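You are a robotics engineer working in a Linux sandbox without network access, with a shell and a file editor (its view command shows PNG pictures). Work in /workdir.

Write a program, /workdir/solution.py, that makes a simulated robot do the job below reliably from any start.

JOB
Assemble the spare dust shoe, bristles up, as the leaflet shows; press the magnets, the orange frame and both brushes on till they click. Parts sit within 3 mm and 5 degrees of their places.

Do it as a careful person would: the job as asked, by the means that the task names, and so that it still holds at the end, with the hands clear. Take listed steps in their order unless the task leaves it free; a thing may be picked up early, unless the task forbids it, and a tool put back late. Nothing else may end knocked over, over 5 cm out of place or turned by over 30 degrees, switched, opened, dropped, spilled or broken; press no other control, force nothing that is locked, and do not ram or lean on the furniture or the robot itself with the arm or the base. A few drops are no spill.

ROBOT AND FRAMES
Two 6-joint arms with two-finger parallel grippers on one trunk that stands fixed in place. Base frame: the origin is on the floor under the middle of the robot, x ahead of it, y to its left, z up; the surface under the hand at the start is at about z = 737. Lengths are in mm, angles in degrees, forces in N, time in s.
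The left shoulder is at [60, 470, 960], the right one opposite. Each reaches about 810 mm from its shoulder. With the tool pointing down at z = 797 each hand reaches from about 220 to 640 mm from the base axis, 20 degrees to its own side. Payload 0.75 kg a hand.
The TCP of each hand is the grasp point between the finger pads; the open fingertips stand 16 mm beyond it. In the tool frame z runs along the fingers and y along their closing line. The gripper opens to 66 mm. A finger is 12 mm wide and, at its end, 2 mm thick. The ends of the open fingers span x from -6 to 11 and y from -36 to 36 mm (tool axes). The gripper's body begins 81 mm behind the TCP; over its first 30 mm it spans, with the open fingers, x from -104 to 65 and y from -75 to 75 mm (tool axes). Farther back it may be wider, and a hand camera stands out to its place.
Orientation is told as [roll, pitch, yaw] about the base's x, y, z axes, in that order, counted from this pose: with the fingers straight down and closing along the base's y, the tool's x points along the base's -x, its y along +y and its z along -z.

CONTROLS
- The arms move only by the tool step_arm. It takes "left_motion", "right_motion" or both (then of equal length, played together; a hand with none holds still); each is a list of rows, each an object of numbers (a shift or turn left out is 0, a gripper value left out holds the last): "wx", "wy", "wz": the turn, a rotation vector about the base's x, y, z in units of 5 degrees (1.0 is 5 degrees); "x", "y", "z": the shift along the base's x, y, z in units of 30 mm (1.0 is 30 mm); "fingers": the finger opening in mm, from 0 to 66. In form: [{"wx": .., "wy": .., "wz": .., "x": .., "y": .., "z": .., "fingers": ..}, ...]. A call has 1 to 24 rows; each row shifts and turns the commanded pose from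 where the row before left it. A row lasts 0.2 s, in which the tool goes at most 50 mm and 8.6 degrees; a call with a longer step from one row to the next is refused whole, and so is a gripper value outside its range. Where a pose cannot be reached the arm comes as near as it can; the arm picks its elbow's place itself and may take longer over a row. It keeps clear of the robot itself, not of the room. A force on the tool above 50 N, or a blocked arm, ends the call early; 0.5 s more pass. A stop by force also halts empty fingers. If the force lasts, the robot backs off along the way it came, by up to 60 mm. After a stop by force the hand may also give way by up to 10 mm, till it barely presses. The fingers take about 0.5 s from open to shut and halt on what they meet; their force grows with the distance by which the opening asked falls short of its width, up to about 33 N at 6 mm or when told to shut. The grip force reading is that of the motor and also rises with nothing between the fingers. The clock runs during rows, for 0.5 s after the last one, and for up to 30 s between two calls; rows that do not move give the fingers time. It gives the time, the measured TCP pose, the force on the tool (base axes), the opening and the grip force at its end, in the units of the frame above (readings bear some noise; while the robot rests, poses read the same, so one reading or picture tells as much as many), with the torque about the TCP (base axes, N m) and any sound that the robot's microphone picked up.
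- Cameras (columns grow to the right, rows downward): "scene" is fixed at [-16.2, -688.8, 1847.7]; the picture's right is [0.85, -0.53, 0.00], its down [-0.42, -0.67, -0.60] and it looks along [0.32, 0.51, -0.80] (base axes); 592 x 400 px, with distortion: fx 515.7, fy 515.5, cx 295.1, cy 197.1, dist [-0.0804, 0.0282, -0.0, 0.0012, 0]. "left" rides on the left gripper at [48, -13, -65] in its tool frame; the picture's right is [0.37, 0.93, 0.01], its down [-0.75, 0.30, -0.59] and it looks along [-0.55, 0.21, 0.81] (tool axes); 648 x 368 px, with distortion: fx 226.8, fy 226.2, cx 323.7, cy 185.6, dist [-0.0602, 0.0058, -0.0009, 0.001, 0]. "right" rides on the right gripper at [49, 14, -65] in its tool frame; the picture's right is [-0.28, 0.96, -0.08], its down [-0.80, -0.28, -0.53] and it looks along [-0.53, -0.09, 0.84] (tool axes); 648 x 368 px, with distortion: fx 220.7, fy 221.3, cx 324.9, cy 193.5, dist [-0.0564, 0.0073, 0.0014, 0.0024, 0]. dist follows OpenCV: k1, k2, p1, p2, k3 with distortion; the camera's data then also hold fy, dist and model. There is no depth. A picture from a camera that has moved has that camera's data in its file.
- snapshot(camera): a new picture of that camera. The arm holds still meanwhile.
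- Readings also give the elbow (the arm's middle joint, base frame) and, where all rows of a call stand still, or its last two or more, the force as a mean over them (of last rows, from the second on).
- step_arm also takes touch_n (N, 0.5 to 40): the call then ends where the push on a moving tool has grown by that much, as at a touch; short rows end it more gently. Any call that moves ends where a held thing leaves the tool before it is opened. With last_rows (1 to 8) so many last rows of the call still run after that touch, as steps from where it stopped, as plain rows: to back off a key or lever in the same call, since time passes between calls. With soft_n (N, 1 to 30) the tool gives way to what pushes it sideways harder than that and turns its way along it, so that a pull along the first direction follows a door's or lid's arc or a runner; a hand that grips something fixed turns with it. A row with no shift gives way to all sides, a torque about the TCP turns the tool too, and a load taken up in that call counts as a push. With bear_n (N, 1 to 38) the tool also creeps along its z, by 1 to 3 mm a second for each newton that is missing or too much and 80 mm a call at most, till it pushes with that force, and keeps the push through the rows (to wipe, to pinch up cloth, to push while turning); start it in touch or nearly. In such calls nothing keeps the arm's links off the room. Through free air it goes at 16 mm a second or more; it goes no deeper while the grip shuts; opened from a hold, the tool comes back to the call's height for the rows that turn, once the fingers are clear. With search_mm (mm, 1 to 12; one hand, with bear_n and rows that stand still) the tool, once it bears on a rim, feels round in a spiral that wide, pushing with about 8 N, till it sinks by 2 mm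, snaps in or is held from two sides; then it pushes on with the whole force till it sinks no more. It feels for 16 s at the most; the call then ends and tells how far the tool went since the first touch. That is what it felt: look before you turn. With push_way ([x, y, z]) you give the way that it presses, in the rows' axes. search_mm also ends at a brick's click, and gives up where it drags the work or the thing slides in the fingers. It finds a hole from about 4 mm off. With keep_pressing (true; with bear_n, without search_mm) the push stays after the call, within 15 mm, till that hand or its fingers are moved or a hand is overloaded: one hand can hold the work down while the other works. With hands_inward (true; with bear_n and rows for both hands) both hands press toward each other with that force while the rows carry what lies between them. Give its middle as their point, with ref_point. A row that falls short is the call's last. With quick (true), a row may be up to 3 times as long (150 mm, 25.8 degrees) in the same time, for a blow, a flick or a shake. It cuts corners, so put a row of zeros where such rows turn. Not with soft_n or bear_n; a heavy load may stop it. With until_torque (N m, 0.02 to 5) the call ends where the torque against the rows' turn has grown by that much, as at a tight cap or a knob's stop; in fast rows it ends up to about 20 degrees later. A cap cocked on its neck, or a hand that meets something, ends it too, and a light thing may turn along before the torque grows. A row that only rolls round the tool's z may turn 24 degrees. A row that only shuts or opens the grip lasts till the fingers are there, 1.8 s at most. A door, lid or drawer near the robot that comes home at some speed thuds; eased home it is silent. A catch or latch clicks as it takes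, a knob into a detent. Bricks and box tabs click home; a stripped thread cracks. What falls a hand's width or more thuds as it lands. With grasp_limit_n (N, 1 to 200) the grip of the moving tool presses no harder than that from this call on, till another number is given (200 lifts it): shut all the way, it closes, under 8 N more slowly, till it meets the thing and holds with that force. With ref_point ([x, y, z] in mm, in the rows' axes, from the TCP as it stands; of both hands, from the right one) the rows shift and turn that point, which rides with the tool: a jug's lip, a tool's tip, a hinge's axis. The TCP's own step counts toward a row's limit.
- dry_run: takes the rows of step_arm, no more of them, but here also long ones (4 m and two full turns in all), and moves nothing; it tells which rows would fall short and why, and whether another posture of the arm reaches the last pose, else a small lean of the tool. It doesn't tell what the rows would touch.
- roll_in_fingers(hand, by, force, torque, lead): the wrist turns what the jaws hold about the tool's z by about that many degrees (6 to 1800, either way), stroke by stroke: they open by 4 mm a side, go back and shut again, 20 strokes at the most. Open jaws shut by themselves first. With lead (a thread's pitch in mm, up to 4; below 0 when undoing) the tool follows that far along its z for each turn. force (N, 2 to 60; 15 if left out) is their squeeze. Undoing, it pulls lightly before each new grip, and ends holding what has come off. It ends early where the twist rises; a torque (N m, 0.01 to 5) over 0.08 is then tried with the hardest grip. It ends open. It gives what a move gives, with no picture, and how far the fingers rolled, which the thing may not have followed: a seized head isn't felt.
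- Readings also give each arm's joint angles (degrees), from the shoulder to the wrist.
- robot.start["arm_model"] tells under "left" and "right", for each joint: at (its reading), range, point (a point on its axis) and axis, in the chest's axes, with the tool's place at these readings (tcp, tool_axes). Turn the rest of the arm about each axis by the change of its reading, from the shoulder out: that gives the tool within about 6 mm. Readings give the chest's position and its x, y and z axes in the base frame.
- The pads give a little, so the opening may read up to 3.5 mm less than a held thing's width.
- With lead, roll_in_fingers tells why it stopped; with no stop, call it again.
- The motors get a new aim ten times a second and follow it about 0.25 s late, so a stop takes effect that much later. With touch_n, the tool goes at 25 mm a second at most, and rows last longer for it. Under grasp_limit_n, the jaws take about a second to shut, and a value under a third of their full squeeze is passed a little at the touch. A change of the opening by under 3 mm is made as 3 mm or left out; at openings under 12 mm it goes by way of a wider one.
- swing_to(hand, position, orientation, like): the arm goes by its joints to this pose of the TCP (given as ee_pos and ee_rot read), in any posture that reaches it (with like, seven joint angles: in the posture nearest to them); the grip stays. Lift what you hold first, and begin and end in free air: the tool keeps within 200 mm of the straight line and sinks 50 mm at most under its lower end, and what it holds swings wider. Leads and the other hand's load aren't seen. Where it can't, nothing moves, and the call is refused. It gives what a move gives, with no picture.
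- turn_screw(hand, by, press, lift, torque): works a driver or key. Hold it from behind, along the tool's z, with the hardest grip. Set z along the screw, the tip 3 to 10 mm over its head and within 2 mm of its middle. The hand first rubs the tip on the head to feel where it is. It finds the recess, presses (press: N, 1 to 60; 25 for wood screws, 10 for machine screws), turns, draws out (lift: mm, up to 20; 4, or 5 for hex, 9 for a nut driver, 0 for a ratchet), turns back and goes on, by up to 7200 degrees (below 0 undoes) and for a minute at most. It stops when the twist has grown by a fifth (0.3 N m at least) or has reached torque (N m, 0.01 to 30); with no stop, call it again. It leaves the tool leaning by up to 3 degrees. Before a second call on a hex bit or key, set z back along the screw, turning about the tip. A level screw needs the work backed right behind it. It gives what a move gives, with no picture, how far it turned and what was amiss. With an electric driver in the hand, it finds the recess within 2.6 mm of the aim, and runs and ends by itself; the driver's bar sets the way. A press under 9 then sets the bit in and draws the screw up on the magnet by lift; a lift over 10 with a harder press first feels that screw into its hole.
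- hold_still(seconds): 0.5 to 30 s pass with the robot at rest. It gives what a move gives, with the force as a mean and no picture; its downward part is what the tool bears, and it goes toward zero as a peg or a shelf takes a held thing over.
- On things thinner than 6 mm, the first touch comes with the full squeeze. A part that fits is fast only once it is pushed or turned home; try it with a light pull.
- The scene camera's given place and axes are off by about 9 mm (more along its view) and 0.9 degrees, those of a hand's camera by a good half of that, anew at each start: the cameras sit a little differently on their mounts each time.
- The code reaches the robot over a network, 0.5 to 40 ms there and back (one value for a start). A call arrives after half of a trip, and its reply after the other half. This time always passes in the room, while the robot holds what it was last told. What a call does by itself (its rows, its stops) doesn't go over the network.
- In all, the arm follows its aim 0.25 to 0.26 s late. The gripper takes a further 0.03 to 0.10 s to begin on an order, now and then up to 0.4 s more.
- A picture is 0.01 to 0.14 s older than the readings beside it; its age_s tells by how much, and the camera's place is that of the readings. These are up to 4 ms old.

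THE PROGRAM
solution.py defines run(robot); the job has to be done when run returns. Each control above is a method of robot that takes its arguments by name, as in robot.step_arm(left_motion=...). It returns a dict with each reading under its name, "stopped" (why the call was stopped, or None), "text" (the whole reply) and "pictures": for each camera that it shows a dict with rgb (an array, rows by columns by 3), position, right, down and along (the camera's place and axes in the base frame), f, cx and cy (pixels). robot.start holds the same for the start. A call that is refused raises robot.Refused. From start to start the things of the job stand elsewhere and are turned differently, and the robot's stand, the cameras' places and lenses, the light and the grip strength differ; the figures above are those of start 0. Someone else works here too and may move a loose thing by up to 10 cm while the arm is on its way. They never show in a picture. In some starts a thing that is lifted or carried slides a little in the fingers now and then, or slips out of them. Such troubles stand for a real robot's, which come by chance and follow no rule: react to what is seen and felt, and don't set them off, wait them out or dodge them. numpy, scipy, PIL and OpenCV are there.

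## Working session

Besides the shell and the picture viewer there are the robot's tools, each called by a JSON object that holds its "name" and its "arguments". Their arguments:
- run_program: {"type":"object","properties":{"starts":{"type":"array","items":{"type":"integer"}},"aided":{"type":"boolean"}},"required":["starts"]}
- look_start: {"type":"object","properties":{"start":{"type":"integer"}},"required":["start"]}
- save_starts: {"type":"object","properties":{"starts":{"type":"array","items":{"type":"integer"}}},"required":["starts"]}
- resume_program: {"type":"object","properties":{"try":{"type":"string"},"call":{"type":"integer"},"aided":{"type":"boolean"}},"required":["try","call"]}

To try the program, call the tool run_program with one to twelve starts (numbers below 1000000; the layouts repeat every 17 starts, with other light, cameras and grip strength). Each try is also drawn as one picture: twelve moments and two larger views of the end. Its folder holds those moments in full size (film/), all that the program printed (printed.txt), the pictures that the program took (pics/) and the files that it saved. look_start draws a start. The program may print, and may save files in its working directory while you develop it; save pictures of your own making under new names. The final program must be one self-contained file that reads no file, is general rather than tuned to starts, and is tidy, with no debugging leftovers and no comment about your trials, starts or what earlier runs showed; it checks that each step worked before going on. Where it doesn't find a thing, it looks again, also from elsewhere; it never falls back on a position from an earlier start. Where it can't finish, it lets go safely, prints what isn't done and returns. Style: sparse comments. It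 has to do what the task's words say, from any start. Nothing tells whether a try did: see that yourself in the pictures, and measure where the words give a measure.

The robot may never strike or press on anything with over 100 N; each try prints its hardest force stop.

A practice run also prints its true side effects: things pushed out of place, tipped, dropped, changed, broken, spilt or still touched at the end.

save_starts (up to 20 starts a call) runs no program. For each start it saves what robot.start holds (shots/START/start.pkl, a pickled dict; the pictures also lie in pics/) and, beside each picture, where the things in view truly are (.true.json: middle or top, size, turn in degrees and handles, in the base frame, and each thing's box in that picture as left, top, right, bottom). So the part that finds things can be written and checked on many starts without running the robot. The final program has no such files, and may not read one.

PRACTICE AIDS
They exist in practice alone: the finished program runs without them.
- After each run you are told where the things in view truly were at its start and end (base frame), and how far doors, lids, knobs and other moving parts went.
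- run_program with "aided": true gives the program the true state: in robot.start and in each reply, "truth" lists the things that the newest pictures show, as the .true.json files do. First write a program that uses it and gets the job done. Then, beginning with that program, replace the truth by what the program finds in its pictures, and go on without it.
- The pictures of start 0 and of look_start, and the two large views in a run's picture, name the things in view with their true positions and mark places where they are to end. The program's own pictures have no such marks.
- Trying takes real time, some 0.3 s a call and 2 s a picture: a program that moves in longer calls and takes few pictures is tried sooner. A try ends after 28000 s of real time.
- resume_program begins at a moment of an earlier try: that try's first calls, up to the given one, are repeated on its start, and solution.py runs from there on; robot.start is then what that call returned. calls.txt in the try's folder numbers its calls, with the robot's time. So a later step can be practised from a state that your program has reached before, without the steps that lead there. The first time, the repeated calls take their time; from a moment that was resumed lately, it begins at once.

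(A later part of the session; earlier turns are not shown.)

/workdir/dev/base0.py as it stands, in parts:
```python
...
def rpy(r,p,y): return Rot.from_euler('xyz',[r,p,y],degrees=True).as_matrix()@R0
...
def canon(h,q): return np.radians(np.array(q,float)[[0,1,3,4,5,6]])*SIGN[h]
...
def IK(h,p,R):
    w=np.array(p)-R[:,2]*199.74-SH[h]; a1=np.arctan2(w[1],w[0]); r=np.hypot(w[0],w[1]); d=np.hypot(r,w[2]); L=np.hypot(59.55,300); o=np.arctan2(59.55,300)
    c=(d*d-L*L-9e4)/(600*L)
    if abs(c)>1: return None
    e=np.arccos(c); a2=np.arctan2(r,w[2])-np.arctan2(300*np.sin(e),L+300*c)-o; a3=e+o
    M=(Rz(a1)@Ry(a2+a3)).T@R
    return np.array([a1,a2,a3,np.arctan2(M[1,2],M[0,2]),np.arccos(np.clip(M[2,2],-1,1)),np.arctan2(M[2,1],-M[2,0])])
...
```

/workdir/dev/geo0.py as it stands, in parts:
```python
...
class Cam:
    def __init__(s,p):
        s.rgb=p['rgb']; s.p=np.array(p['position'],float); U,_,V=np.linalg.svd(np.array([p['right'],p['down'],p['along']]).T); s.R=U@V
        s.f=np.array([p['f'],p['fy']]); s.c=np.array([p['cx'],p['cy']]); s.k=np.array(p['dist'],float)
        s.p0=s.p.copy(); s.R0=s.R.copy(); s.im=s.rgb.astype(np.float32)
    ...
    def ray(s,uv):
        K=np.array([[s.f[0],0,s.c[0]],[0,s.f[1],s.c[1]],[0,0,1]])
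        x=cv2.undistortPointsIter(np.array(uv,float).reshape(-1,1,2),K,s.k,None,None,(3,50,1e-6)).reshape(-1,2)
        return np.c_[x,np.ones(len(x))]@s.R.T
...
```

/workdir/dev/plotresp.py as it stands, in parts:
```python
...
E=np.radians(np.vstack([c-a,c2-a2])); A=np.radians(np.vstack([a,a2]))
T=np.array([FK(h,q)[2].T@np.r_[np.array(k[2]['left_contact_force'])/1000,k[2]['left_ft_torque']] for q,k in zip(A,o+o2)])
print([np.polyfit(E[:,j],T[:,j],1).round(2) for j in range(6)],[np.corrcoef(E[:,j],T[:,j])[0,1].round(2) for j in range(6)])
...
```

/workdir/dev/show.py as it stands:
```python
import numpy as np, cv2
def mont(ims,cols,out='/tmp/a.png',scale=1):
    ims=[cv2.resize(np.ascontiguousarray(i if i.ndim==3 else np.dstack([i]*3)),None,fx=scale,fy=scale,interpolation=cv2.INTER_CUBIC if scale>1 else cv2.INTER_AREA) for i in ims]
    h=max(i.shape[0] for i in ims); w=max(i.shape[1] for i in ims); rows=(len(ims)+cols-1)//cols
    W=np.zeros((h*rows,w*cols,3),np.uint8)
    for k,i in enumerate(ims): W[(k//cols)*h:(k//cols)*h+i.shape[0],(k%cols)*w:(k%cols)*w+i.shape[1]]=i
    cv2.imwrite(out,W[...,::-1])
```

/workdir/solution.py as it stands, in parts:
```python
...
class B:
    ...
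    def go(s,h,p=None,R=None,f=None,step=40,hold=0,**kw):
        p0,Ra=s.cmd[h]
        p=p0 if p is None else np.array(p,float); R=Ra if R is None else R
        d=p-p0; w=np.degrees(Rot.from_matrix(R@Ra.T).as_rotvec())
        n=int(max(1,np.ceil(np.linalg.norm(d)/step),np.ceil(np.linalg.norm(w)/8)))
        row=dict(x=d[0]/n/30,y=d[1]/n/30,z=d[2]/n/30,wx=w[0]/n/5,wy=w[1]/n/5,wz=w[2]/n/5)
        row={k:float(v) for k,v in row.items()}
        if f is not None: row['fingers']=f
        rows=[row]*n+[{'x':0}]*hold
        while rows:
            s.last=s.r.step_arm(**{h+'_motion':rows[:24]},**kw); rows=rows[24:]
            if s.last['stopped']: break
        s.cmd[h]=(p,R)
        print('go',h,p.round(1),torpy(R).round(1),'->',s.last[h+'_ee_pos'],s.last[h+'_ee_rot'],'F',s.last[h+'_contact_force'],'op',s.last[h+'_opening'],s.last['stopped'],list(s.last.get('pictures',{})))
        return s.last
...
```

View /tmp/a.png

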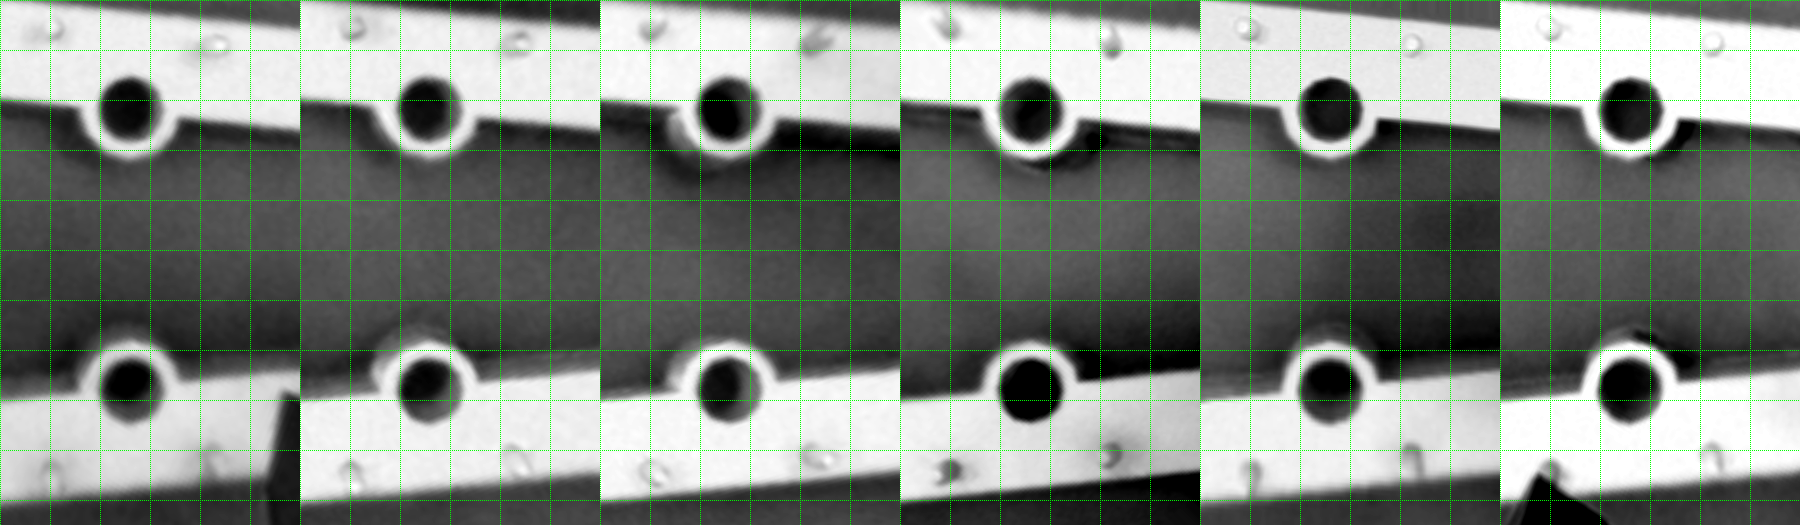

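```bash
cd /workdir/dev; cat > bias.py <<'EOF'
from geo0 import *
L=pickle.load(open('../runs/004_start1/log.pkl','rb'))
d=pickle.load(open('../shots/1/start.pkl','rb'))
for h in ('left','right'):
    ls=[l for l in L if l[1]==h]; A=np.array([canon(h,l[3][h+'_joint angles']) for l in ls]); dA=np.diff(A,axis=0); sg=np.sign(dA); w=np.abs(dA)>.06
    p0=np.array(d[h+'_ee_pos']); Rs=rpy(*d[h+'_ee_rot'])
    def f(x):
        C=np.array([IK(h,l[4][0]+x[:3],l[4][1]@Rs.T@rpy(*x[3:6])) for l in ls])
        return ((np.degrees(C-A)[1:]-x[6:12]-sg*x[12:18])*w).ravel()
    r=least_squares(lambda x:np.r_[f(x),x[11]*10],np.zeros(18),loss='soft_l1',f_scale=.2); print(h,r.x.reshape(3,6),r.fun[:-1].reshape(-1,6).std(0))
    print(np.degrees(IK(h,p0+r.x[:3],rpy(*r.x[3:6]))-canon(h,d[h+'_joint angles'])))
for s in range(17):
    d=pickle.load(open(f'../shots/{s}/start.pkl','rb'))
    print([round(sum(np.array(d[h+'_joint angles'])[[1,3,5]])-180,1).item() for h in('left','right')],end=' ')
print()
pts={2:[(148,170),(174,390)],11:[(187,200),(190,390)],4:[(100,352),(500,240)],1:[(0,190),(270,370)],10:[(100,395),(420,170)],0:[(180,200),(225,290)]}
A=[];b=[]
for s,uv in pts.items():
    c=Cam(pickle.load(open(f'../shots/{s}/start.pkl','rb'))['pictures']['scene'])
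    for r in c.ray(uv): A.append([1,-r[0]/r[2]]); b.append(c.p[0]-c.p[2]*r[0]/r[2]); print(s,c.p+r*(833-c.p[2])/r[2])
print(np.linalg.lstsq(A,b,rcond=None)[0])
EOF
python3 bias.py
```

```text
left [[-2.08 -0.25 11.64 -0.01  0.08 -0.6 ]
 [-0.15 -1.42 -0.25 -0.   -0.01 -0.  ]
 [ 0.22  0.68  0.46  0.13  0.12  0.33]] [0.05 0.21 0.15 0.15 0.18 0.18]
[-0.17 -0.86 -0.94  0.02  0.43  0.12]
right [[ 0.77 -0.37 12.35 -0.2   0.01  0.37]
 [-0.07 -1.67 -0.45 -0.    0.22 -0.  ]
 [ 0.23  0.8   0.49  0.2   0.08  0.38]] [0.07 0.33 0.24 0.16 0.26 0.21]
[-0.03 -0.71 -1.39 -0.12  0.86 -0.01]
[1.5, 1.4] [1.4, 1.4] [1.4, 1.3] [1.1, 1.3] [1.3, 1.3] [1.5, 1.3] [1.3, 1.6] [1.3, 1.4] [1.3, 1.5] [1.4, 1.3] [1.4, 1.2] [1.3, 1.4] [1.3, 1.5] [1.3, 1.3] [1.1, 1.4] [1.4, 1.2] [1.4, 1.3] 
2 [179.12 126.29 833.  ]
2 [ 200.96 -342.79  833.  ]
11 [180.56 123.36 833.  ]
11 [ 176.97 -278.62  833.  ]
4 [187.54 470.53 833.  ]
4 [ 215.75 -228.15  833.  ]
1 [139.31 550.2  833.  ]
1 [140.15 -76.01 833.  ]
10 [173.05 366.42 833.  ]
10 [ 202.15 -330.99  833.  ]
0 [148.17 107.02 833.  ]
0 [ 128.78 -170.82  833.  ]
[175.52 820.39]
```

```bash
mkdir -p /workdir/src && cd /workdir/src && cat > 1_math.py <<'EOF'
"""Assembles the spare dust shoe: magnets, collar and grille, frame, brushes.

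Lengths are in mm, angles in radians, poses are 4 x 4 matrices.
"""
import itertools

import cv2
import numpy as np
from scipy.ndimage import gaussian_filter1d
from scipy.optimize import least_squares
from scipy.spatial.transform import Rotation

DEG = np.pi / 180
UP = np.array([0.0, 0.0, 1.0])
ORIGIN = np.zeros(3)


class Failed(Exception):
    """A step did not work; it may be tried again."""


# ---------------------------------------------------------------- poses

def rot(vector):
    return cv2.Rodrigues(np.array(vector, float))[0]


def rotvec(matrix):
    return Rotation.from_matrix(matrix).as_rotvec()


def pose(rotation, position):
    T = np.eye(4)
    T[:3, :3], T[:3, 3] = rotation, position
    return T


def shift(x, y, z):
    x, y, z = np.broadcast_arrays(x, y, z)
    T = np.tile(np.eye(4), x.shape + (1, 1))
    T[..., 0, 3], T[..., 1, 3], T[..., 2, 3] = x, y, z
    return T


def turn(axis, angle):
    i, j = {'x': (1, 2), 'y': (2, 0), 'z': (0, 1)}[axis]
    T = np.tile(np.eye(4), np.shape(angle) + (1, 1))
    T[..., i, i] = T[..., j, j] = np.cos(angle)
    T[..., j, i] = np.sin(angle)
    T[..., i, j] = -T[..., j, i]
    return T


def flat(x, y, z, yaw):
    return shift(x, y, z) @ turn('z', yaw)


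def raised(T, height):
    return shift(0, 0, height) @ T


def yaw_of(T):
    return np.arctan2(T[..., 1, 0], T[..., 0, 0])


def tilt_of(T):
    return np.arccos(np.clip(np.abs(T[..., 2, 2]), 0, 1))


def wrap(angle, period=2 * np.pi):
    return (angle + period / 2) % period - period / 2


def apply(T, points):
    points = np.asarray(points, float)
    if points.ndim == 1:
        return T[..., :3, :3] @ points + T[..., :3, 3]
    return points @ np.swapaxes(T[..., :3, :3], -1, -2) + T[..., None, :3, 3]


def twisted(T, twist, point):
    """T shifted and turned (base axes) about a point given in its own frame."""
    R = rot(twist[3:]) @ T[:3, :3]
    return pose(R, apply(T, point) + twist[:3] - R @ point)


def gap(A, B, point=ORIGIN):
    """The twist about a point of their own frame that takes A to B."""
    return np.r_[apply(B, point) - apply(A, point), rotvec(B[:3, :3] @ A[:3, :3].T)]


def norm(v):
    return np.linalg.norm(v, axis=-1)


inv = np.linalg.inv


EOF
cat > 2_arm.py <<'EOF'
# ---------------------------------------------------------------- arms

DOWN = turn('y', np.pi)
TIP = np.array([3.5, 0.0, 16.0])
UPPER_ARM, FOREARM, HAND = np.array([59.55, 0.0, 300.0]), 300.0, 199.74
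JOINT_LOW = np.array([-170, -60, 36, -100, 14, -170]) * DEG
JOINT_HIGH = np.array([170, 65, 155, 100, 121, 170]) * DEG
DEAD_BAND = np.array([0.22, 0.70, 0.45, 0.15, 0.08, 0.30]) * DEG
SAG = np.array([0.0, -1.5, -0.35, 0.0, 0.0, 0.0]) * DEG
STIFFNESS = np.array([110.0, 240.0, 230.0, 40.0, 100.0, 25.0]) * 1000


def forward(shoulder, q):
    """Tool pose, joint axes and points on them."""
    R1 = rot([0, 0, q[0]])
    R2 = R1 @ rot([0, q[1], 0])
    R3 = R2 @ rot([0, q[2], 0])
    R4 = R3 @ rot([0, 0, q[3]])
    R6 = R4 @ rot([0, q[4], 0]) @ rot([0, 0, q[5]])
    elbow = shoulder + R2 @ UPPER_ARM
    wrist = elbow + FOREARM * R3[:, 2]
    axes = np.array([UP, R1[:, 1], R1[:, 1], R3[:, 2], R4[:, 1], R6[:, 2]])
    return pose(R6, wrist + HAND * R6[:, 2]), axes, np.array([shoulder, shoulder, elbow, wrist, wrist, wrist])


def backward(shoulder, T):
    """Joint angles for one tool pose or many; out of reach, the elbow comes out straight."""
    wrist = T[..., :3, 3] - HAND * T[..., :3, 2] - shoulder
    upper, crook = norm(UPPER_ARM), np.arctan2(UPPER_ARM[0], UPPER_ARM[2])
    bend = np.arccos(np.clip((norm(wrist) ** 2 - upper ** 2 - FOREARM ** 2) / (2 * upper * FOREARM), -1, 1))
    waist = np.arctan2(wrist[..., 1], wrist[..., 0])
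    lean = (np.arctan2(norm(wrist[..., :2]), wrist[..., 2]) - crook
            - np.arctan2(FOREARM * np.sin(bend), upper + FOREARM * np.cos(bend)))
    M = turn('y', -(lean + bend + crook)) @ turn('z', -waist) @ T
    return np.stack([waist, lean, bend + crook, np.arctan2(M[..., 1, 2], M[..., 0, 2]),
                     np.arccos(np.clip(M[..., 2, 2], -1, 1)), np.arctan2(M[..., 2, 1], -M[..., 2, 0])], -1)


def in_range(q, margin=0.0):
    return ((q > JOINT_LOW + margin) & (q < JOINT_HIGH - margin)).all(-1)


def camera_pose(picture):
    U, _, V = np.linalg.svd(np.array([picture['right'], picture['down'], picture['along']], float).T)
    return pose(U @ V, picture['position'])


class Arm:
    """One arm, steered joint by joint so that sag and friction can be allowed for."""

    def __init__(self, robot, side):
        self.robot, self.side = robot, side
        start = robot.start
        self.shoulder = np.round(start['chest position']) + start['arm_model'][side]['point'][1]
        self.signs = np.array([-1, 1, 1, -1, 1, -1] if side == 'left' else [1] * 6)
        self.offsets = np.zeros(6)
        self.clicks = 0
        self.load = None
        self.read(start)
        self.mount = inv(self.pose) @ camera_pose(start['pictures'][side])
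        self.aim = backward(self.shoulder, pose(DOWN[:3, :3], self.pose[:3, 3] + 12 * UP))
        self.lead = np.array([SAG - DEAD_BAND, SAG + DEAD_BAND])
        self.heading = np.zeros(6)

    def read(self, reply):
        def value(name):
            return np.array(reply[f'{self.side}_{name}'], float)

        q = value('joint angles')[[0, 1, 3, 4, 5, 6]] * self.signs * DEG
        told = pose(Rotation.from_euler('xyz', value('ee_rot') * DEG).as_matrix() @ DOWN[:3, :3], value('ee_pos'))
        T, axes, points = forward(self.shoulder, q)
        weight = 1 / np.repeat([0.12, 0.06 * DEG], 3)
        J = np.c_[np.cross(axes, T[:3, 3] - points), axes].T * weight[:, None]
        self.joints = q + np.linalg.solve(J.T @ J + np.eye(6) / (0.03 * DEG) ** 2, J.T @ (gap(T, told) * weight))
        self.opening = float(value('opening'))
        self.force, self.torque = value('contact_force'), value('ft_torque') * 1000
        self.clicks += reply['text'].count('click')

    @property
    def pose(self):
        return forward(self.shoulder, self.joints + self.offsets)[0]

    def solve(self, T):
        return backward(self.shoulder, T) - self.offsets

    def jacobian(self, point):
        T, axes, points = forward(self.shoulder, self.joints + self.offsets)
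        return np.c_[np.cross(axes, apply(T, point) - points), axes].T

    def play(self, aims, fingers=None, rest=0, **options):
        """Sends joint aims as rows; False if the robot stopped short."""
        rows, last = [], forward(self.shoulder, self.aim)[0]
        for aim in aims:
            T = forward(self.shoulder, aim)[0]
            step = gap(last, T)
            count = int(max(norm(step[:3]) / 48, norm(step[3:]) / (8.3 * DEG))) + 1
            step = step / count / np.repeat([30, 5 * DEG], 3)
            rows += [dict(zip(('x', 'y', 'z', 'wx', 'wy', 'wz'), map(float, step))) for _ in range(count)]
            last, self.aim = T, aim
        rows += [{'x': 0.0} for _ in range(rest)]
        if fingers is not None:
            rows[0]['fingers'] = float(np.clip(fingers, 0, 66))
        for first in range(0, len(rows), 24):
            reply = self.robot.step_arm(**{f'{self.side}_motion': rows[first:first + 24]}, **options)
            self.read(reply)
            if reply['stopped']:
                self.aim = self.joints + self.lead.mean(0)
                return False
        return True

    def aim_for(self, q, heading):
        """The aim that brings the joints to rest at q when they come from the given side."""
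        middle, half = self.lead.mean(0), (self.lead[1] - self.lead[0]) / 2
        return q + (middle + heading * half) * self.weight_on(q)

    @staticmethod
    def weight_on(q):
        reach = 306 * np.sin(q[1] + 0.196) + FOREARM * np.sin(q[1] + q[2])
        return np.array([1, 0.2 + 0.8 * reach / 540, 1, 1, 1, 1])

    def follow(self, path, free=True, **options):
        """Runs through joint positions; in free air it learns how far each joint trails its aim."""
        aims, before, last, heading = [], self.joints, self.joints.copy(), self.heading.copy()
        moved = np.zeros(6, bool)
        for q in path:
            moving = np.abs(q - last) > 0.03 * DEG
            heading[moving], last[moving] = np.sign(q - last)[moving], q[moving]
            moved |= moving
            aims.append(np.where(moved, self.aim_for(last, heading), self.aim))
        self.heading = heading
        done = self.play(aims, **options)
        if done and free:
            error = (self.aim - self.aim_for(self.joints, heading)) / self.weight_on(self.joints)
            sure = ((self.joints - before) * heading > 0.1 * DEG) | (error * heading > 0)
            error = np.clip(error, -0.5 * DEG, 0.5 * DEG) * (moved & sure)
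            self.lead += error * np.where(np.array([[-1], [1]]) == heading, 0.75, 0.35)
        return done

    def line(self, goal, point=TIP, pace=12.0, **options):
        """Moves a point of the tool straight to its place in the goal pose, pace mm a row."""
        start = self.pose
        twist = gap(start, goal, point)
        count = int(max(norm(twist[:3]) / pace, norm(twist[3:]) / (0.4 * pace * DEG))) + 1
        path = self.solve(np.array([twisted(start, twist * (k + 1) / count, point) for k in range(count)]))
        if not in_range(path, -4 * DEG).all():
            raise Failed(f'the {self.side} arm does not reach')
        return self.follow(path, **options)

    def settle(self, goal, point=TIP, within=0.4, tries=6):
        """Nudges the tool until the point is in place; shoulder and elbow move only if they must."""
        allowed = within * np.array([1, 1, 2.2, 1.3 * DEG, 1.3 * DEG, 0.7 * DEG])
        for _ in range(tries):
            error = gap(self.pose, goal, point) / allowed
            if max(norm(error[:2]), np.abs(error[2:]).max()) < 1:
                return True
            if np.abs(error).max() * within > 5:
                self.line(goal, point)
                continue
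            weight = np.array([3, 3, 1, 1, 1, 2])
            J = self.jacobian(point) / allowed[:, None]
            for used in ([0, 3, 4, 5], [0, 1, 3, 4, 5], list(range(6))):
                step = np.zeros(6)
                step[used] = np.linalg.lstsq(J[:, used] * weight[:, None], error * weight, rcond=None)[0]
                if np.abs(J @ step - error).max() < 0.7:
                    break
            self.follow([self.joints + step])
        return False

    def bear(self, force, point=TIP, rest=1):
        """Pushes straight down with this force from where the tool stands."""
        torque = self.jacobian(point)[2] * -force
        heading = np.clip(torque / 1500, -1, 1)
        aim = self.aim_for(self.joints, heading) + torque / STIFFNESS
        self.heading = np.where(np.abs(heading) > 0.5, np.sign(heading), self.heading)
        return self.play([(self.aim + aim) / 2, aim], rest=rest)

    def fingers(self, opening, **options):
        return self.play([], fingers=opening, rest=3, **options)


EOF
cat > 3_shapes.py <<'EOF'
# ---------------------------------------------------------------- shapes
# Drawing sizes; the kit's scale is measured. Body, frame and brushes share one frame of
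# reference: its origin lies under the spindle bore and x points to the hose bore.

WIDE_END, NARROW_END, SPAN = 52.0, 43.0, 88.0
FLANK = np.arccos((WIDE_END - NARROW_END) / SPAN)
SOCKETS = np.array([[46.0, 28.0], [46.0, -28.0]])


def circle(x, y, radius, count, outward=1):
    angle = (np.arange(count) + 0.5) * 2 * np.pi / count
    normals = np.c_[np.cos(angle), np.sin(angle)]
    return normals * radius + [x, y], normals * outward


def oval(inset, outward=1):
    along = np.linspace(0, 1, 24)[1:-1]
    angle = np.r_[np.linspace(FLANK, 2 * np.pi - FLANK, 42), 0 * along - FLANK,
                  np.linspace(-FLANK, FLANK, 34), 0 * along + FLANK]
    share = np.r_[np.zeros(42), along, np.ones(34), along[::-1]]
    normals = np.c_[np.cos(angle), np.sin(angle)]
    radius = WIDE_END + (NARROW_END - WIDE_END) * share - inset
    return normals * radius[:, None] + np.c_[SPAN * share, 0 * share], normals * outward


def oval_distance(x, y):
    y = np.abs(y)
    along = x * np.sin(FLANK) - y * np.cos(FLANK)
    return np.where(along < 0, np.hypot(x, y) - WIDE_END,
                    np.where(along > SPAN * np.sin(FLANK), np.hypot(x - SPAN, y) - NARROW_END,
                             y * np.sin(FLANK) + x * np.cos(FLANK) - WIDE_END))


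def socket_distance(x, y):
    return np.hypot(x - SOCKETS[0, 0], np.abs(y) - SOCKETS[0, 1])


def between(value, low, high):
    return np.maximum(low - value, value - high)


def joined(*pieces):
    return tuple(np.concatenate(column) for column in zip(*pieces))


def chosen(piece, keep):
    return tuple(column[keep] for column in piece)


def rim(curve, z):
    """A level edge: its points, tangents and outward directions."""
    points, normals = curve
    zero = np.zeros(len(points))
    return np.c_[points, zero + z], np.c_[-normals[:, 1], normals[:, 0], zero], np.c_[normals, zero]


def facing(curve, eye):
    """How squarely the wall under each point faces the eye, from -1 to 1."""
    sight = eye - np.c_[curve[0], np.zeros(len(curve[0]))]
    return (sight[:, :2] * curve[1]).sum(1) / norm(sight)


def silhouette(curve, eye, low, high):
    return rim(curve, np.where(facing(curve, eye) > 0, low, high))


def upright_edge(point, outward, heights):
    ones = np.ones((len(heights), 1))
    return np.c_[ones * point, heights], ones * UP, ones * np.r_[outward, 0]


def flanks(radius, eye, heights):
    """The two straight outlines of a cylinder about z."""
    spread = np.arccos(min(radius / max(norm(eye[:2]), 1e-6), 1))
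    angles = np.arctan2(eye[1], eye[0]) + np.array([-spread, spread])
    heights = heights if spread > 0.6 else heights[:0]
    return joined(*(upright_edge(radius * n, n, heights) for n in np.c_[np.cos(angles), np.sin(angles)]))


def whiteness(rgb):
    return rgb[..., :2].min(-1)


def orangeness(rgb):
    return 0.7 * (rgb[..., 0] - rgb[..., 2])


def darkness(rgb):
    return -60 * np.log(rgb.max(-1).clip(0) + 40)


def greyness(rgb):
    return 300 * (rgb[..., 0] - rgb[..., 2]) / (rgb[..., 0] + rgb[..., 2] + 40).clip(1)


class Body:
    height = 16.0
    middle = np.array([39.5, 0.0, 16.0])
    tone = staticmethod(whiteness)
    curve = joined(oval(0), circle(0, 0, 29, 40, -1), circle(SPAN, 0, 22, 32, -1),
                   *(circle(x, y, 6.4, 12, -1) for x, y in SOCKETS))

    def distance(self, x, y, z):
        bores = np.maximum(29 - np.hypot(x, y), 22 - np.hypot(x - SPAN, y))
        return np.maximum(np.maximum(oval_distance(x, y), bores), between(z, 0, self.height))

    def outline(self, eye):
        return rim(self.curve, self.height)


class Frame:
    height, band = 8.0, 20.0
    middle = np.array([39.5, 0.0, 4.0])
    tone = staticmethod(orangeness)

    def __init__(self):
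        inner = oval(self.band, -1)
        eyes = joined(*(circle(x, y, 9.7, 16) for x, y in SOCKETS))
        self.curve = joined(oval(0), chosen(inner, socket_distance(*inner[0].T) > 12),
                            chosen(eyes, oval_distance(*eyes[0].T) < -self.band - 2),
                            *(circle(x, y, 6.4, 10, -1) for x, y in SOCKETS))

    def distance(self, x, y, z):
        eye = socket_distance(x, y)
        plan = np.maximum(np.minimum(between(oval_distance(x, y), -self.band, 0), eye - 9.7), 6.4 - eye)
        return np.maximum(plan, between(z, 0, self.height))

    def outline(self, eye):
        side = facing(self.curve, eye)
        broad = side * self.height / norm(eye - self.middle) > 0.02
        return joined(rim(chosen(self.curve, (side < 0.03) | broad), self.height), rim(chosen(self.curve, broad), 0))


class Brush:
    height, band, strip = 44.0, 9.0, 8.0
    tone = staticmethod(darkness)

    def __init__(self, end, opens):
        self.end, self.opens = end, opens
        self.middle = np.array([end - 45.0 * opens, 0.0, 4.0])
        walls = joined(oval(0), oval(self.band, -1))
        outer = (WIDE_END - end * np.cos(FLANK)) / np.sin(FLANK)
        across = outer - self.band * np.array([0.25, 0.5, 0.75])
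        ends = np.c_[np.full(6, end), np.r_[across, -across]], np.tile([opens, 0.0], (6, 1))
        self.curve = joined(chosen(walls, (end - walls[0][:, 0]) * opens > 1.5), ends)
        self.corners = [(np.array([end, side * y]), np.array([0.0, side * out]))
                        for side in (1, -1) for y, out in ((outer, 1), (outer - self.band, -1))]

    def distance(self, x, y, z):
        thinner = np.where(z > self.strip, 1.0, 0.0)
        plan = np.maximum(between(oval_distance(x, y), -self.band, 0), (x - self.end) * self.opens) + thinner
        return np.maximum(plan, between(z, 0, self.height))

    def outline(self, eye):
        edges = [rim(chosen(self.curve, facing(self.curve, eye) > 0), 0)]
        for corner, side in self.corners:
            sight = eye[:2] - corner
            if sight[0] * self.opens * (sight @ side) < 0:
                edges.append(upright_edge(corner, side + [self.opens, 0], np.linspace(1.5, self.strip - 1, 4)))
        return joined(*edges)


class Collar:
    height, radius, bore = 22.0, 28.5, 25.0
    middle = np.array([0.0, 0.0, 11.0])
    tone = staticmethod(darkness)
    curve = joined(circle(0, 0, radius, 40), circle(0, 0, bore, 32, -1))

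    def distance(self, x, y, z):
        return np.maximum(between(np.hypot(x, y), self.bore, self.radius), between(z, 0, self.height))

    def outline(self, eye):
        return joined(silhouette(self.curve, eye, 0, self.height), flanks(self.radius, eye, np.linspace(3, 19, 5)))


class Grille:
    height, radius, deck, knob = 21.0, 21.5, 6.0, 6.0
    middle = np.array([0.0, 0.0, 6.0])
    tone = staticmethod(greyness)
    curve = circle(0, 0, radius, 40)

    def distance(self, x, y, z):
        r = np.hypot(x, y)
        return np.minimum(np.maximum(r - self.radius, between(z, 0, self.deck)),
                          np.maximum(r - self.knob, between(z, 0, self.height)))

    def outline(self, eye):
        return rim(self.curve, self.deck)


class Magnet:
    height, radius, bevel = 15.0, 6.0, 1.0
    middle = np.array([0.0, 0.0, 7.5])
    tone = staticmethod(greyness)
    curve = circle(0, 0, radius, 20)

    def distance(self, x, y, z):
        return np.maximum(np.hypot(x, y) - self.radius, between(z, self.bevel, self.height - self.bevel))

    def outline(self, eye):
        near, far = (self.bevel, self.height - self.bevel)
        side = facing(self.curve, eye) > 0
        return joined(rim(chosen(self.curve, side == (eye[2] > near)), near),
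                      rim(chosen(self.curve, side == (eye[2] < far)), far),
                      flanks(self.radius, eye, np.linspace(2, 13, 8)))


class Fingers:
    """The two fingers in the tool frame."""
    middle = TIP
    tone = staticmethod(darkness)

    def __init__(self, opening):
        self.half = opening / 2

    def section(self, back):
        """The x and y spans of one finger at a distance behind its tip."""
        return (-1.34 - 0.357 * back, 8.39 + 0.203 * back,
                self.half + 0.098 * back, self.half + 2.09 + 0.4305 * back)

    def distance(self, x, y, z):
        back = TIP[2] - z
        x0, x1, y0, y1 = self.section(back)
        knuckle = np.clip(back - 48, 0, 14) * 0.8
        return np.maximum(np.maximum(between(x, x0, x1 + knuckle), between(np.abs(y), y0, y1)), between(back, 0, 80))

    def outline(self, eye):
        edges = []
        for side in (1, -1):
            for i, j, length, outward in ((1, 3, 36, 1), (0, 2, 55, -1)):
                back = np.linspace(1.5, length, 16)
                spans = self.section(back)
                points = np.c_[spans[i], side * spans[j], TIP[2] - back]
                edges.append((points, np.gradient(points, axis=0), np.tile([outward, side * outward, 0], (16, 1))))
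            tip = np.c_[np.linspace(1, 6, 4), np.full(4, side * self.half), np.full(4, TIP[2])]
            edges.append((tip, np.tile([1.0, 0, 0], (4, 1)), np.tile([0, -side, 0.2], (4, 1))))
        return joined(*edges)


class Part:
    """A shape with a size and a place."""

    def __init__(self, name, shape, T=None, scale=1.0):
        self.name, self.shape, self.pose, self.scale = name, shape, T, scale

    @property
    def middle(self):
        return self.shape.middle * self.scale

    @property
    def place(self):
        return apply(self.pose, self.middle)

    def at(self, T):
        return Part(self.name, self.shape, T, self.scale)

    def distance(self, points):
        local = (points - self.pose[:3, 3]) @ self.pose[:3, :3] / self.scale
        return self.shape.distance(local[..., 0], local[..., 1], local[..., 2]) * self.scale


EOF
cat > 4_vision.py <<'EOF'
# ---------------------------------------------------------------- pictures

class View:
    """A picture from a hand's camera; its place follows the arm's calibration."""

    def __init__(self, arm, picture):
        self.arm, self.joints, self.opening = arm, arm.joints, arm.opening
        self.rgb = np.asarray(picture['rgb'], np.float32)
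        self.focal = np.array([picture['f'], picture.get('fy', picture['f'])])
        self.centre = np.array([picture['cx'], picture['cy']])
        self.lens = np.array(picture.get('dist', np.zeros(5)), float)
        self.locate()

    def locate(self):
        self.tool = forward(self.arm.shoulder, self.joints + self.arm.offsets)[0]
        self.pose = self.tool @ self.arm.mount
        self.eye = self.pose[:3, 3]
        self.fingers = Part('fingers', Fingers(self.opening), self.tool)

    def project(self, points):
        local = (points - self.eye) @ self.pose[:3, :3]
        depth = np.maximum(local[..., 2], 1)
        x, y = local[..., 0] / depth, local[..., 1] / depth
        r = np.minimum(x * x + y * y, 7)
        k1, k2, p1, p2, k3 = self.lens
        gain, near = 1 + r * (k1 + r * (k2 + r * k3)), r < 7
        return np.stack([x * gain + near * (2 * p1 * x * y + p2 * (r + 2 * x * x)),
                         y * gain + near * (p1 * (r + 2 * y * y) + 2 * p2 * x * y)], -1) * self.focal + self.centre

    def ground(self, pixels, z):
        """Where the rays through these pixels meet the level z."""
        K = np.array([[self.focal[0], 0, self.centre[0]], [0, self.focal[1], self.centre[1]], [0, 0, 1]])
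        plain = cv2.undistortPointsIter(np.array(pixels, float).reshape(-1, 1, 2), K, self.lens, None, None,
                                        (3, 40, 1e-4)).reshape(-1, 2)
        rays = np.c_[plain, np.ones(len(plain))] @ self.pose[:3, :3].T
        return self.eye + rays * ((z - self.eye[2]) / np.minimum(rays[:, 2], -1e-3))[:, None]

    def inside(self, pixels, border=3):
        return ((pixels > border) & (pixels < np.array(self.rgb.shape[1::-1]) - 1 - border)).all(-1)

    def sample(self, pixels, image=None):
        return cv2.remap(self.rgb if image is None else image, pixels.astype(np.float32), None, cv2.INTER_LINEAR,
                         borderMode=cv2.BORDER_REPLICATE)

    def hidden(self, points, things, margin=0.0):
        sight = self.eye - points
        length = norm(sight)[:, None]
        steps = np.minimum(np.r_[0.8, 1.6:60:1.8, 62:110:4], length)
        samples = points[:, None] + sight[:, None] * (steps / length)[..., None]
        covered = np.zeros(len(points), bool)
        for thing in things:
            covered |= thing.distance(samples).min(1) < margin
        return covered

    def behind_fingers(self, points, margin=1.0):
        sight = points - self.eye
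        length = norm(sight)[:, None]
        samples = self.eye + sight[:, None] * (np.minimum(np.r_[12:135:2.0], length) / length)[..., None]
        return self.fingers.distance(samples).min(1) < margin

    def edges_of(self, part, others=()):
        """The part's visible outline, as points, tangents and outward directions in its own frame."""
        points, tangents, outward = part.shape.outline(apply(inv(part.pose), self.eye) / part.scale)
        edge = points * part.scale, tangents, outward
        edge = chosen(edge, self.inside(self.project(apply(part.pose, edge[0]))))
        if isinstance(part.shape, Fingers) or not len(edge[0]):
            return edge
        world = apply(part.pose, edge[0])
        near = [other for other in others if norm(other.place - part.place) < 260]
        return chosen(edge, ~(self.hidden(world, [part], -0.15) | self.hidden(world, near, 0.5)
                              | self.behind_fingers(world)))

    def across(self, T, edge):
        """Pixels of an outline and its outward normals in the picture."""
        pixels = self.project(apply(T, edge[0]))
        along = self.project(apply(T, edge[0] + 0.05 * edge[1])) - pixels
        normals = along[..., ::-1] * [1, -1] / (norm(along)[..., None] + 1e-12)
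        out = self.project(apply(T, edge[0] + 0.05 * edge[2])) - pixels
        return pixels, normals * np.sign((out * normals).sum(-1))[..., None]

    def seek(self, pixels, normals, tone, radius):
        """For each outline point, the offset of the best matching edge along its normal, or nan."""
        steps = np.arange(-radius - 2.5, radius + 2.51, 0.25)
        profile = tone(self.sample(pixels[:, None] + normals[:, None] * steps[None, :, None]))
        slope = -4 * gaussian_filter1d(profile, 2.6, axis=1, order=1)
        peaks = (slope >= np.roll(slope, 1, 1)) & (slope > np.roll(slope, -1, 1)) & (np.abs(steps) <= radius)
        merit = np.where(peaks, slope, 0) * np.exp(-0.5 * (steps / radius) ** 2)
        best, row = merit.argmax(1).clip(1, len(steps) - 2), np.arange(len(pixels))
        a, b, c = slope[row, best - 1], slope[row, best], slope[row, best + 1]
        offset = steps[best] + 0.125 * (a - c) / np.minimum(a - 2 * b + c, -1e-6)
        return np.where((merit[row, best] > 0) & (b > 4.5), offset, np.nan)


class Match:
    """A part's pose fitted to the edges in pictures, near a prior pose with the given spread."""

    def __init__(self, views, part, spread, others=(), point=None, start=None, radii=(7, 4, 2.5, 1.5)):
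        point = part.middle if point is None else point
        prior = np.zeros((7, 7))
        prior[:6, :6] = np.diag(1 / np.square(spread)) if np.ndim(spread) == 1 else inv(spread)
        prior[6, 6] = 1 / 0.2 ** 2
        T, bloom = part.pose if start is None else start, 0.0
        self.pose, self.share, self.count, self.error, self.information = T, 0.0, 0, 9.0, prior[:6, :6]
        for radius in radii:
            found, expected = [], 0
            for view in views:
                edge = view.edges_of(part.at(T), others)
                if len(edge[0]):
                    pixels, normals = view.across(T, edge)
                    offset = view.seek(pixels, normals, part.shape.tone, radius)
                    expected += len(offset)
                    found.append((view,) + chosen((edge[0], pixels + normals * offset[:, None], normals),
                                                  np.isfinite(offset)))
            if sum(len(item[1]) for item in found) < 6:
                self.share, self.count = 0.0, 0
                return
            for _ in range(4):
                J, miss = joined(*(self.linearised(T, point, *item) for item in found))
                miss = miss - bloom
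                weight = 1 / (1 + (miss / (radius / 4)) ** 2) / max(0.5, radius / 5) ** 2
                H = J.T @ (J * weight[:, None]) + prior
                step = np.linalg.solve(H, J.T @ (miss * weight) - prior @ np.r_[gap(part.pose, T, point), bloom])
                T, bloom = twisted(T, step[:6], point), bloom + step[6]
            self.pose, self.information = T, inv(inv(H)[:6, :6])
            self.count = int((np.abs(miss) < 0.8).sum())
            self.share, self.error = self.count / expected, float(np.median(np.abs(miss)))

    @staticmethod
    def linearised(T, point, view, points, targets, normals):
        world = apply(T, points)
        pixels = view.project(world)
        slope = ((view.project(world + 0.01 * np.eye(3)[:, None]) - pixels) * normals).sum(-1).T / 0.01
        return (np.c_[slope, np.cross(world - apply(T, point), slope), np.ones(len(world))],
                ((targets - pixels) * normals).sum(1))


def contrast(view, part, poses, others=(), reach=1.5):
    """How well the part's outline, as seen at its present pose, meets edges at each of these poses."""
    edge = view.edges_of(part, others)
    if len(edge[0]) < 6:
        return np.zeros(len(poses))
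    edge = chosen(edge, slice(None, None, len(edge[0]) // 70 + 1))
    pixels, normals = view.across(poses, edge)
    step = part.shape.tone(view.sample(pixels - reach * normals)) - part.shape.tone(view.sample(pixels + reach * normals))
    return (np.tanh(step / 30) * view.inside(pixels)).mean(1)


def spread(level, height, tilt, yaw):
    return np.array([level, level, height, tilt * DEG, tilt * DEG, yaw * DEG])


def find_mount(view):
    """Where the camera truly sits on the hand, from the fingers' outline."""
    fingers = view.fingers
    point = view.arm.mount[:3, 3]
    grid = np.arange(-18, 18.1, 2.0)
    poses = fingers.pose @ shift(*np.array(list(itertools.product(grid, grid[2:-2], grid))).T)
    start = poses[contrast(view, fingers, poses, reach=2.5).argmax()]
    match = Match([view], fingers, spread(6, 6, 0.4, 0.4), point=point, start=start)
    return match, inv(match.pose) @ view.pose


EOF
cd /workdir
cat > dev/lib.py <<'EOF'
import glob,sys,pickle,json
for _f in sorted(glob.glob('/workdir/src/[0-9]_*.py')): exec(compile(open(_f).read(),_f,'exec'))
from show import mont
np.set_printoptions(precision=2,suppress=True,linewidth=200)
class FakeRobot:
    def __init__(s,start): s.start=start
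def overlay(view,parts,others=(),sc=2,crop=None,gamma=.75):
    im=cv2.resize((255*(view.rgb/255)**gamma).astype(np.uint8),None,fx=sc,fy=sc,interpolation=cv2.INTER_CUBIC)
    for p in parts:
        e=view.edges_of(p,[o for o in others if o.name!=p.name])
        if not len(e[0]): continue
        px,n=view.across(p.pose,e); off=view.seek(px,n,p.shape.tone,1.5)
        for u,o in zip((px+.5)*sc-.5,off): cv2.circle(im,tuple(np.round(u*16).astype(int)),15,(0,255,0) if abs(o)<.8 else (255,0,255),-1,cv2.LINE_AA,4)
    if crop:
        u=((view.project(parts[0].place)+.5)*sc).clip(0,[648*sc,368*sc]).astype(int); im=np.pad(im,((crop,crop),(crop,crop),(0,0)))[u[1]:u[1]+2*crop,u[0]:u[0]+2*crop]
    return im
EOF
cat > dev/t1.py <<'EOF'
from lib import *
import time
L=pickle.load(open('../runs/004_start1/log.pkl','rb')); st=pickle.load(open('../shots/1/start.pkl','rb'))
CAL={'left':[.51,.36,-.6,-1.12,1.03,-.13],'right':[.29,.14,.14,-1.05,-.22,-1.75]}
arms={h:Arm(FakeRobot(st),h) for h in CAL}
def view(i):
    a=arms[L[i][1]]; a.read(L[i][3]); return View(a,L[i][2]['pictures'][a.side])
for h,i in (('left',36),('right',88)):
    arms[h].offsets=np.array(CAL[h])*DEG; t=time.time(); m,M=find_mount(view(i)); print(m.share,m.error,gap(arms[h].mount,M)/[1,1,1,DEG,DEG,DEG],time.time()-t); arms[h].mount=M
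S=.9737; Z0=749.2-16*S
def mk(name,shape,x,y,yaw): return Part(name,shape,flat(x,y,Z0,yaw*DEG)@shift(-shape.middle[0]*S,0,0),S)
parts=[mk('brush frame',Frame(),324,57,-100),mk('wide brush',Brush(45,1),328,-127,-169),mk('narrow brush',Brush(47,-1),495,342,9),mk('spindle collar',Collar(),362,233,0),mk('hose grille',Grille(),422,-123,0),
 Part('magnet plug',Magnet(),flat(442,-77,Z0+6*S,155*DEG)@turn('x',np.pi/2)@shift(0,0,-7.5*S),S)]
if __name__=='__main__':
  ims=[]
  for p in parts:
    vs=[view(i) for i,l in enumerate(L) if l[0]==p.name][:6]
    for v in vs:
        t=time.time(); m=Match([v],p,spread(5,.3,.1,5),radii=(10,7,4,2.5,1.5)); print(p.name,gap(p.pose,m.pose,p.middle)/[1,1,1,DEG,DEG,DEG],'%.2f %d %.2f t %.2f'%(m.share,m.count,m.error,time.time()-t))
        ims.append(overlay(v,[p.at(m.pose)],sc={'m':6,'h':3,'s':3}.get(p.name[0],1.5),crop=150))
  mont(ims[6:],6)
EOF
cd dev; python3 t1.py
```

```text
0.9305555555555556 0.06000109674128906 [-0.13 -2.55  0.9   0.24 -0.33 -0.06] 0.09560322761535645
0.9861111111111112 0.09828915762055392 [-12.46  -0.98   5.99  -0.07  -0.32  -0.22] 0.062177181243896484
brush frame [ 0.13 -1.56  0.41 -0.01  0.03 -0.  ] 1.00 170 0.10 t 0.01
brush frame [ 0.49 -1.47  0.3   0.12 -0.03 -0.09] 0.98 262 0.13 t 0.02
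brush frame [ 0.38 -1.27  0.13  0.02 -0.02  0.07] 1.00 184 0.08 t 0.01
brush frame [ 0.44 -1.71  0.34  0.01  0.04 -0.2 ] 0.96 236 0.18 t 0.02
brush frame [ 0.49 -1.17  0.09  0.04 -0.    0.04] 1.00 165 0.08 t 0.01
brush frame [ 0.35 -1.1   0.08  0.04 -0.02  0.08] 1.00 197 0.11 t 0.02
wide brush [-3.28 -1.05 -0.64 -0.04 -0.02  0.28] 0.82 46 0.19 t 0.01
wide brush [-3.27 -1.53 -0.49 -0.04 -0.01  0.32] 1.00 66 0.12 t 0.01
wide brush [-2.79 -1.09 -0.53  0.01 -0.    0.68] 0.92 57 0.21 t 0.01
wide brush [-2.93 -1.65 -0.61  0.02 -0.02  0.72] 1.00 68 0.14 t 0.01
wide brush [-3.55 -1.76 -0.57  0.01 -0.    1.01] 1.00 62 0.18 t 0.01
wide brush [-3.41 -1.71 -0.53  0.01 -0.01  0.95] 1.00 63 0.15 t 0.01
narrow brush [ 2.86  0.55 -0.67 -0.09 -0.04  0.24] 0.97 58 0.23 t 0.01
narrow brush [ 2.9   0.47 -0.71 -0.03  0.01  0.31] 1.00 62 0.20 t 0.01
narrow brush [ 2.63  0.54 -0.27  0.01 -0.01  0.87] 0.98 63 0.12 t 0.01
narrow brush [ 2.19  1.12 -0.37  0.    0.01  0.64] 1.00 64 0.16 t 0.01
narrow brush [ 2.87  0.67 -0.96  0.05  0.05  0.64] 0.97 60 0.17 t 0.01
narrow brush [ 2.58  1.14 -0.44  0.04 -0.    1.06] 0.98 60 0.26 t 0.01
spindle collar [ 0.42 -1.05 -0.03  0.    0.01  1.81] 0.93 67 0.13 t 0.01
spindle collar [ 0.03 -1.61 -0.12 -0.    0.   -5.42] 0.68 54 0.18 t 0.01
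spindle collar [ 0.06 -1.23 -0.02  0.02 -0.02  0.69] 0.91 74 0.13 t 0.01
spindle collar [-0.28 -1.33 -0.04  0.01 -0.03  0.96] 0.88 72 0.17 t 0.01
spindle collar [-0.75 -1.31 -0.14 -0.02  0.    2.54] 0.94 73 0.22 t 0.01
spindle collar [-0.58 -1.04 -0.07 -0.01 -0.01  2.52] 0.94 75 0.18 t 0.01
hose grille [ 0.27 -1.39  0.07  0.01  0.    0.  ] 1.00 40 0.17 t 0.01
hose grille [-0.6  -1.41 -0.03  0.01  0.    0.  ] 1.00 40 0.09 t 0.01
hose grille [-1.03 -1.85  0.01  0.01  0.    0.  ] 1.00 40 0.13 t 0.01
hose grille [-0.98 -0.62 -0.07 -0.01  0.    0.49] 1.00 40 0.10 t 0.01
hose grille [-0.68 -0.19 -0.04 -0.01  0.01  0.  ] 1.00 40 0.12 t 0.01
hose grille [-0.73 -0.58 -0.03 -0.01  0.01  2.74] 1.00 40 0.24 t 0.01
magnet plug [-1.72 -1.97  0.01 -0.    0.    0.82] 0.44 16 0.23 t 0.01
magnet plug [ 2.03  1.69  0.02  0.   -0.   -2.19] 0.31 11 0.49 t 0.01
magnet plug [ 1.12  1.81  0.02  0.   -0.   -2.61] 0.39 14 0.40 t 0.01
magnet plug [ 1.4   0.88  0.02  0.   -0.   -2.37] 0.36 13 0.43 t 0.01
magnet plug [ 0.69  1.53  0.01 -0.    0.    0.05] 0.36 13 0.26 t 0.01
magnet plug [-2.12 -2.17  0.01 -0.    0.   -1.4 ] 0.39 14 0.27 t 0.01
```

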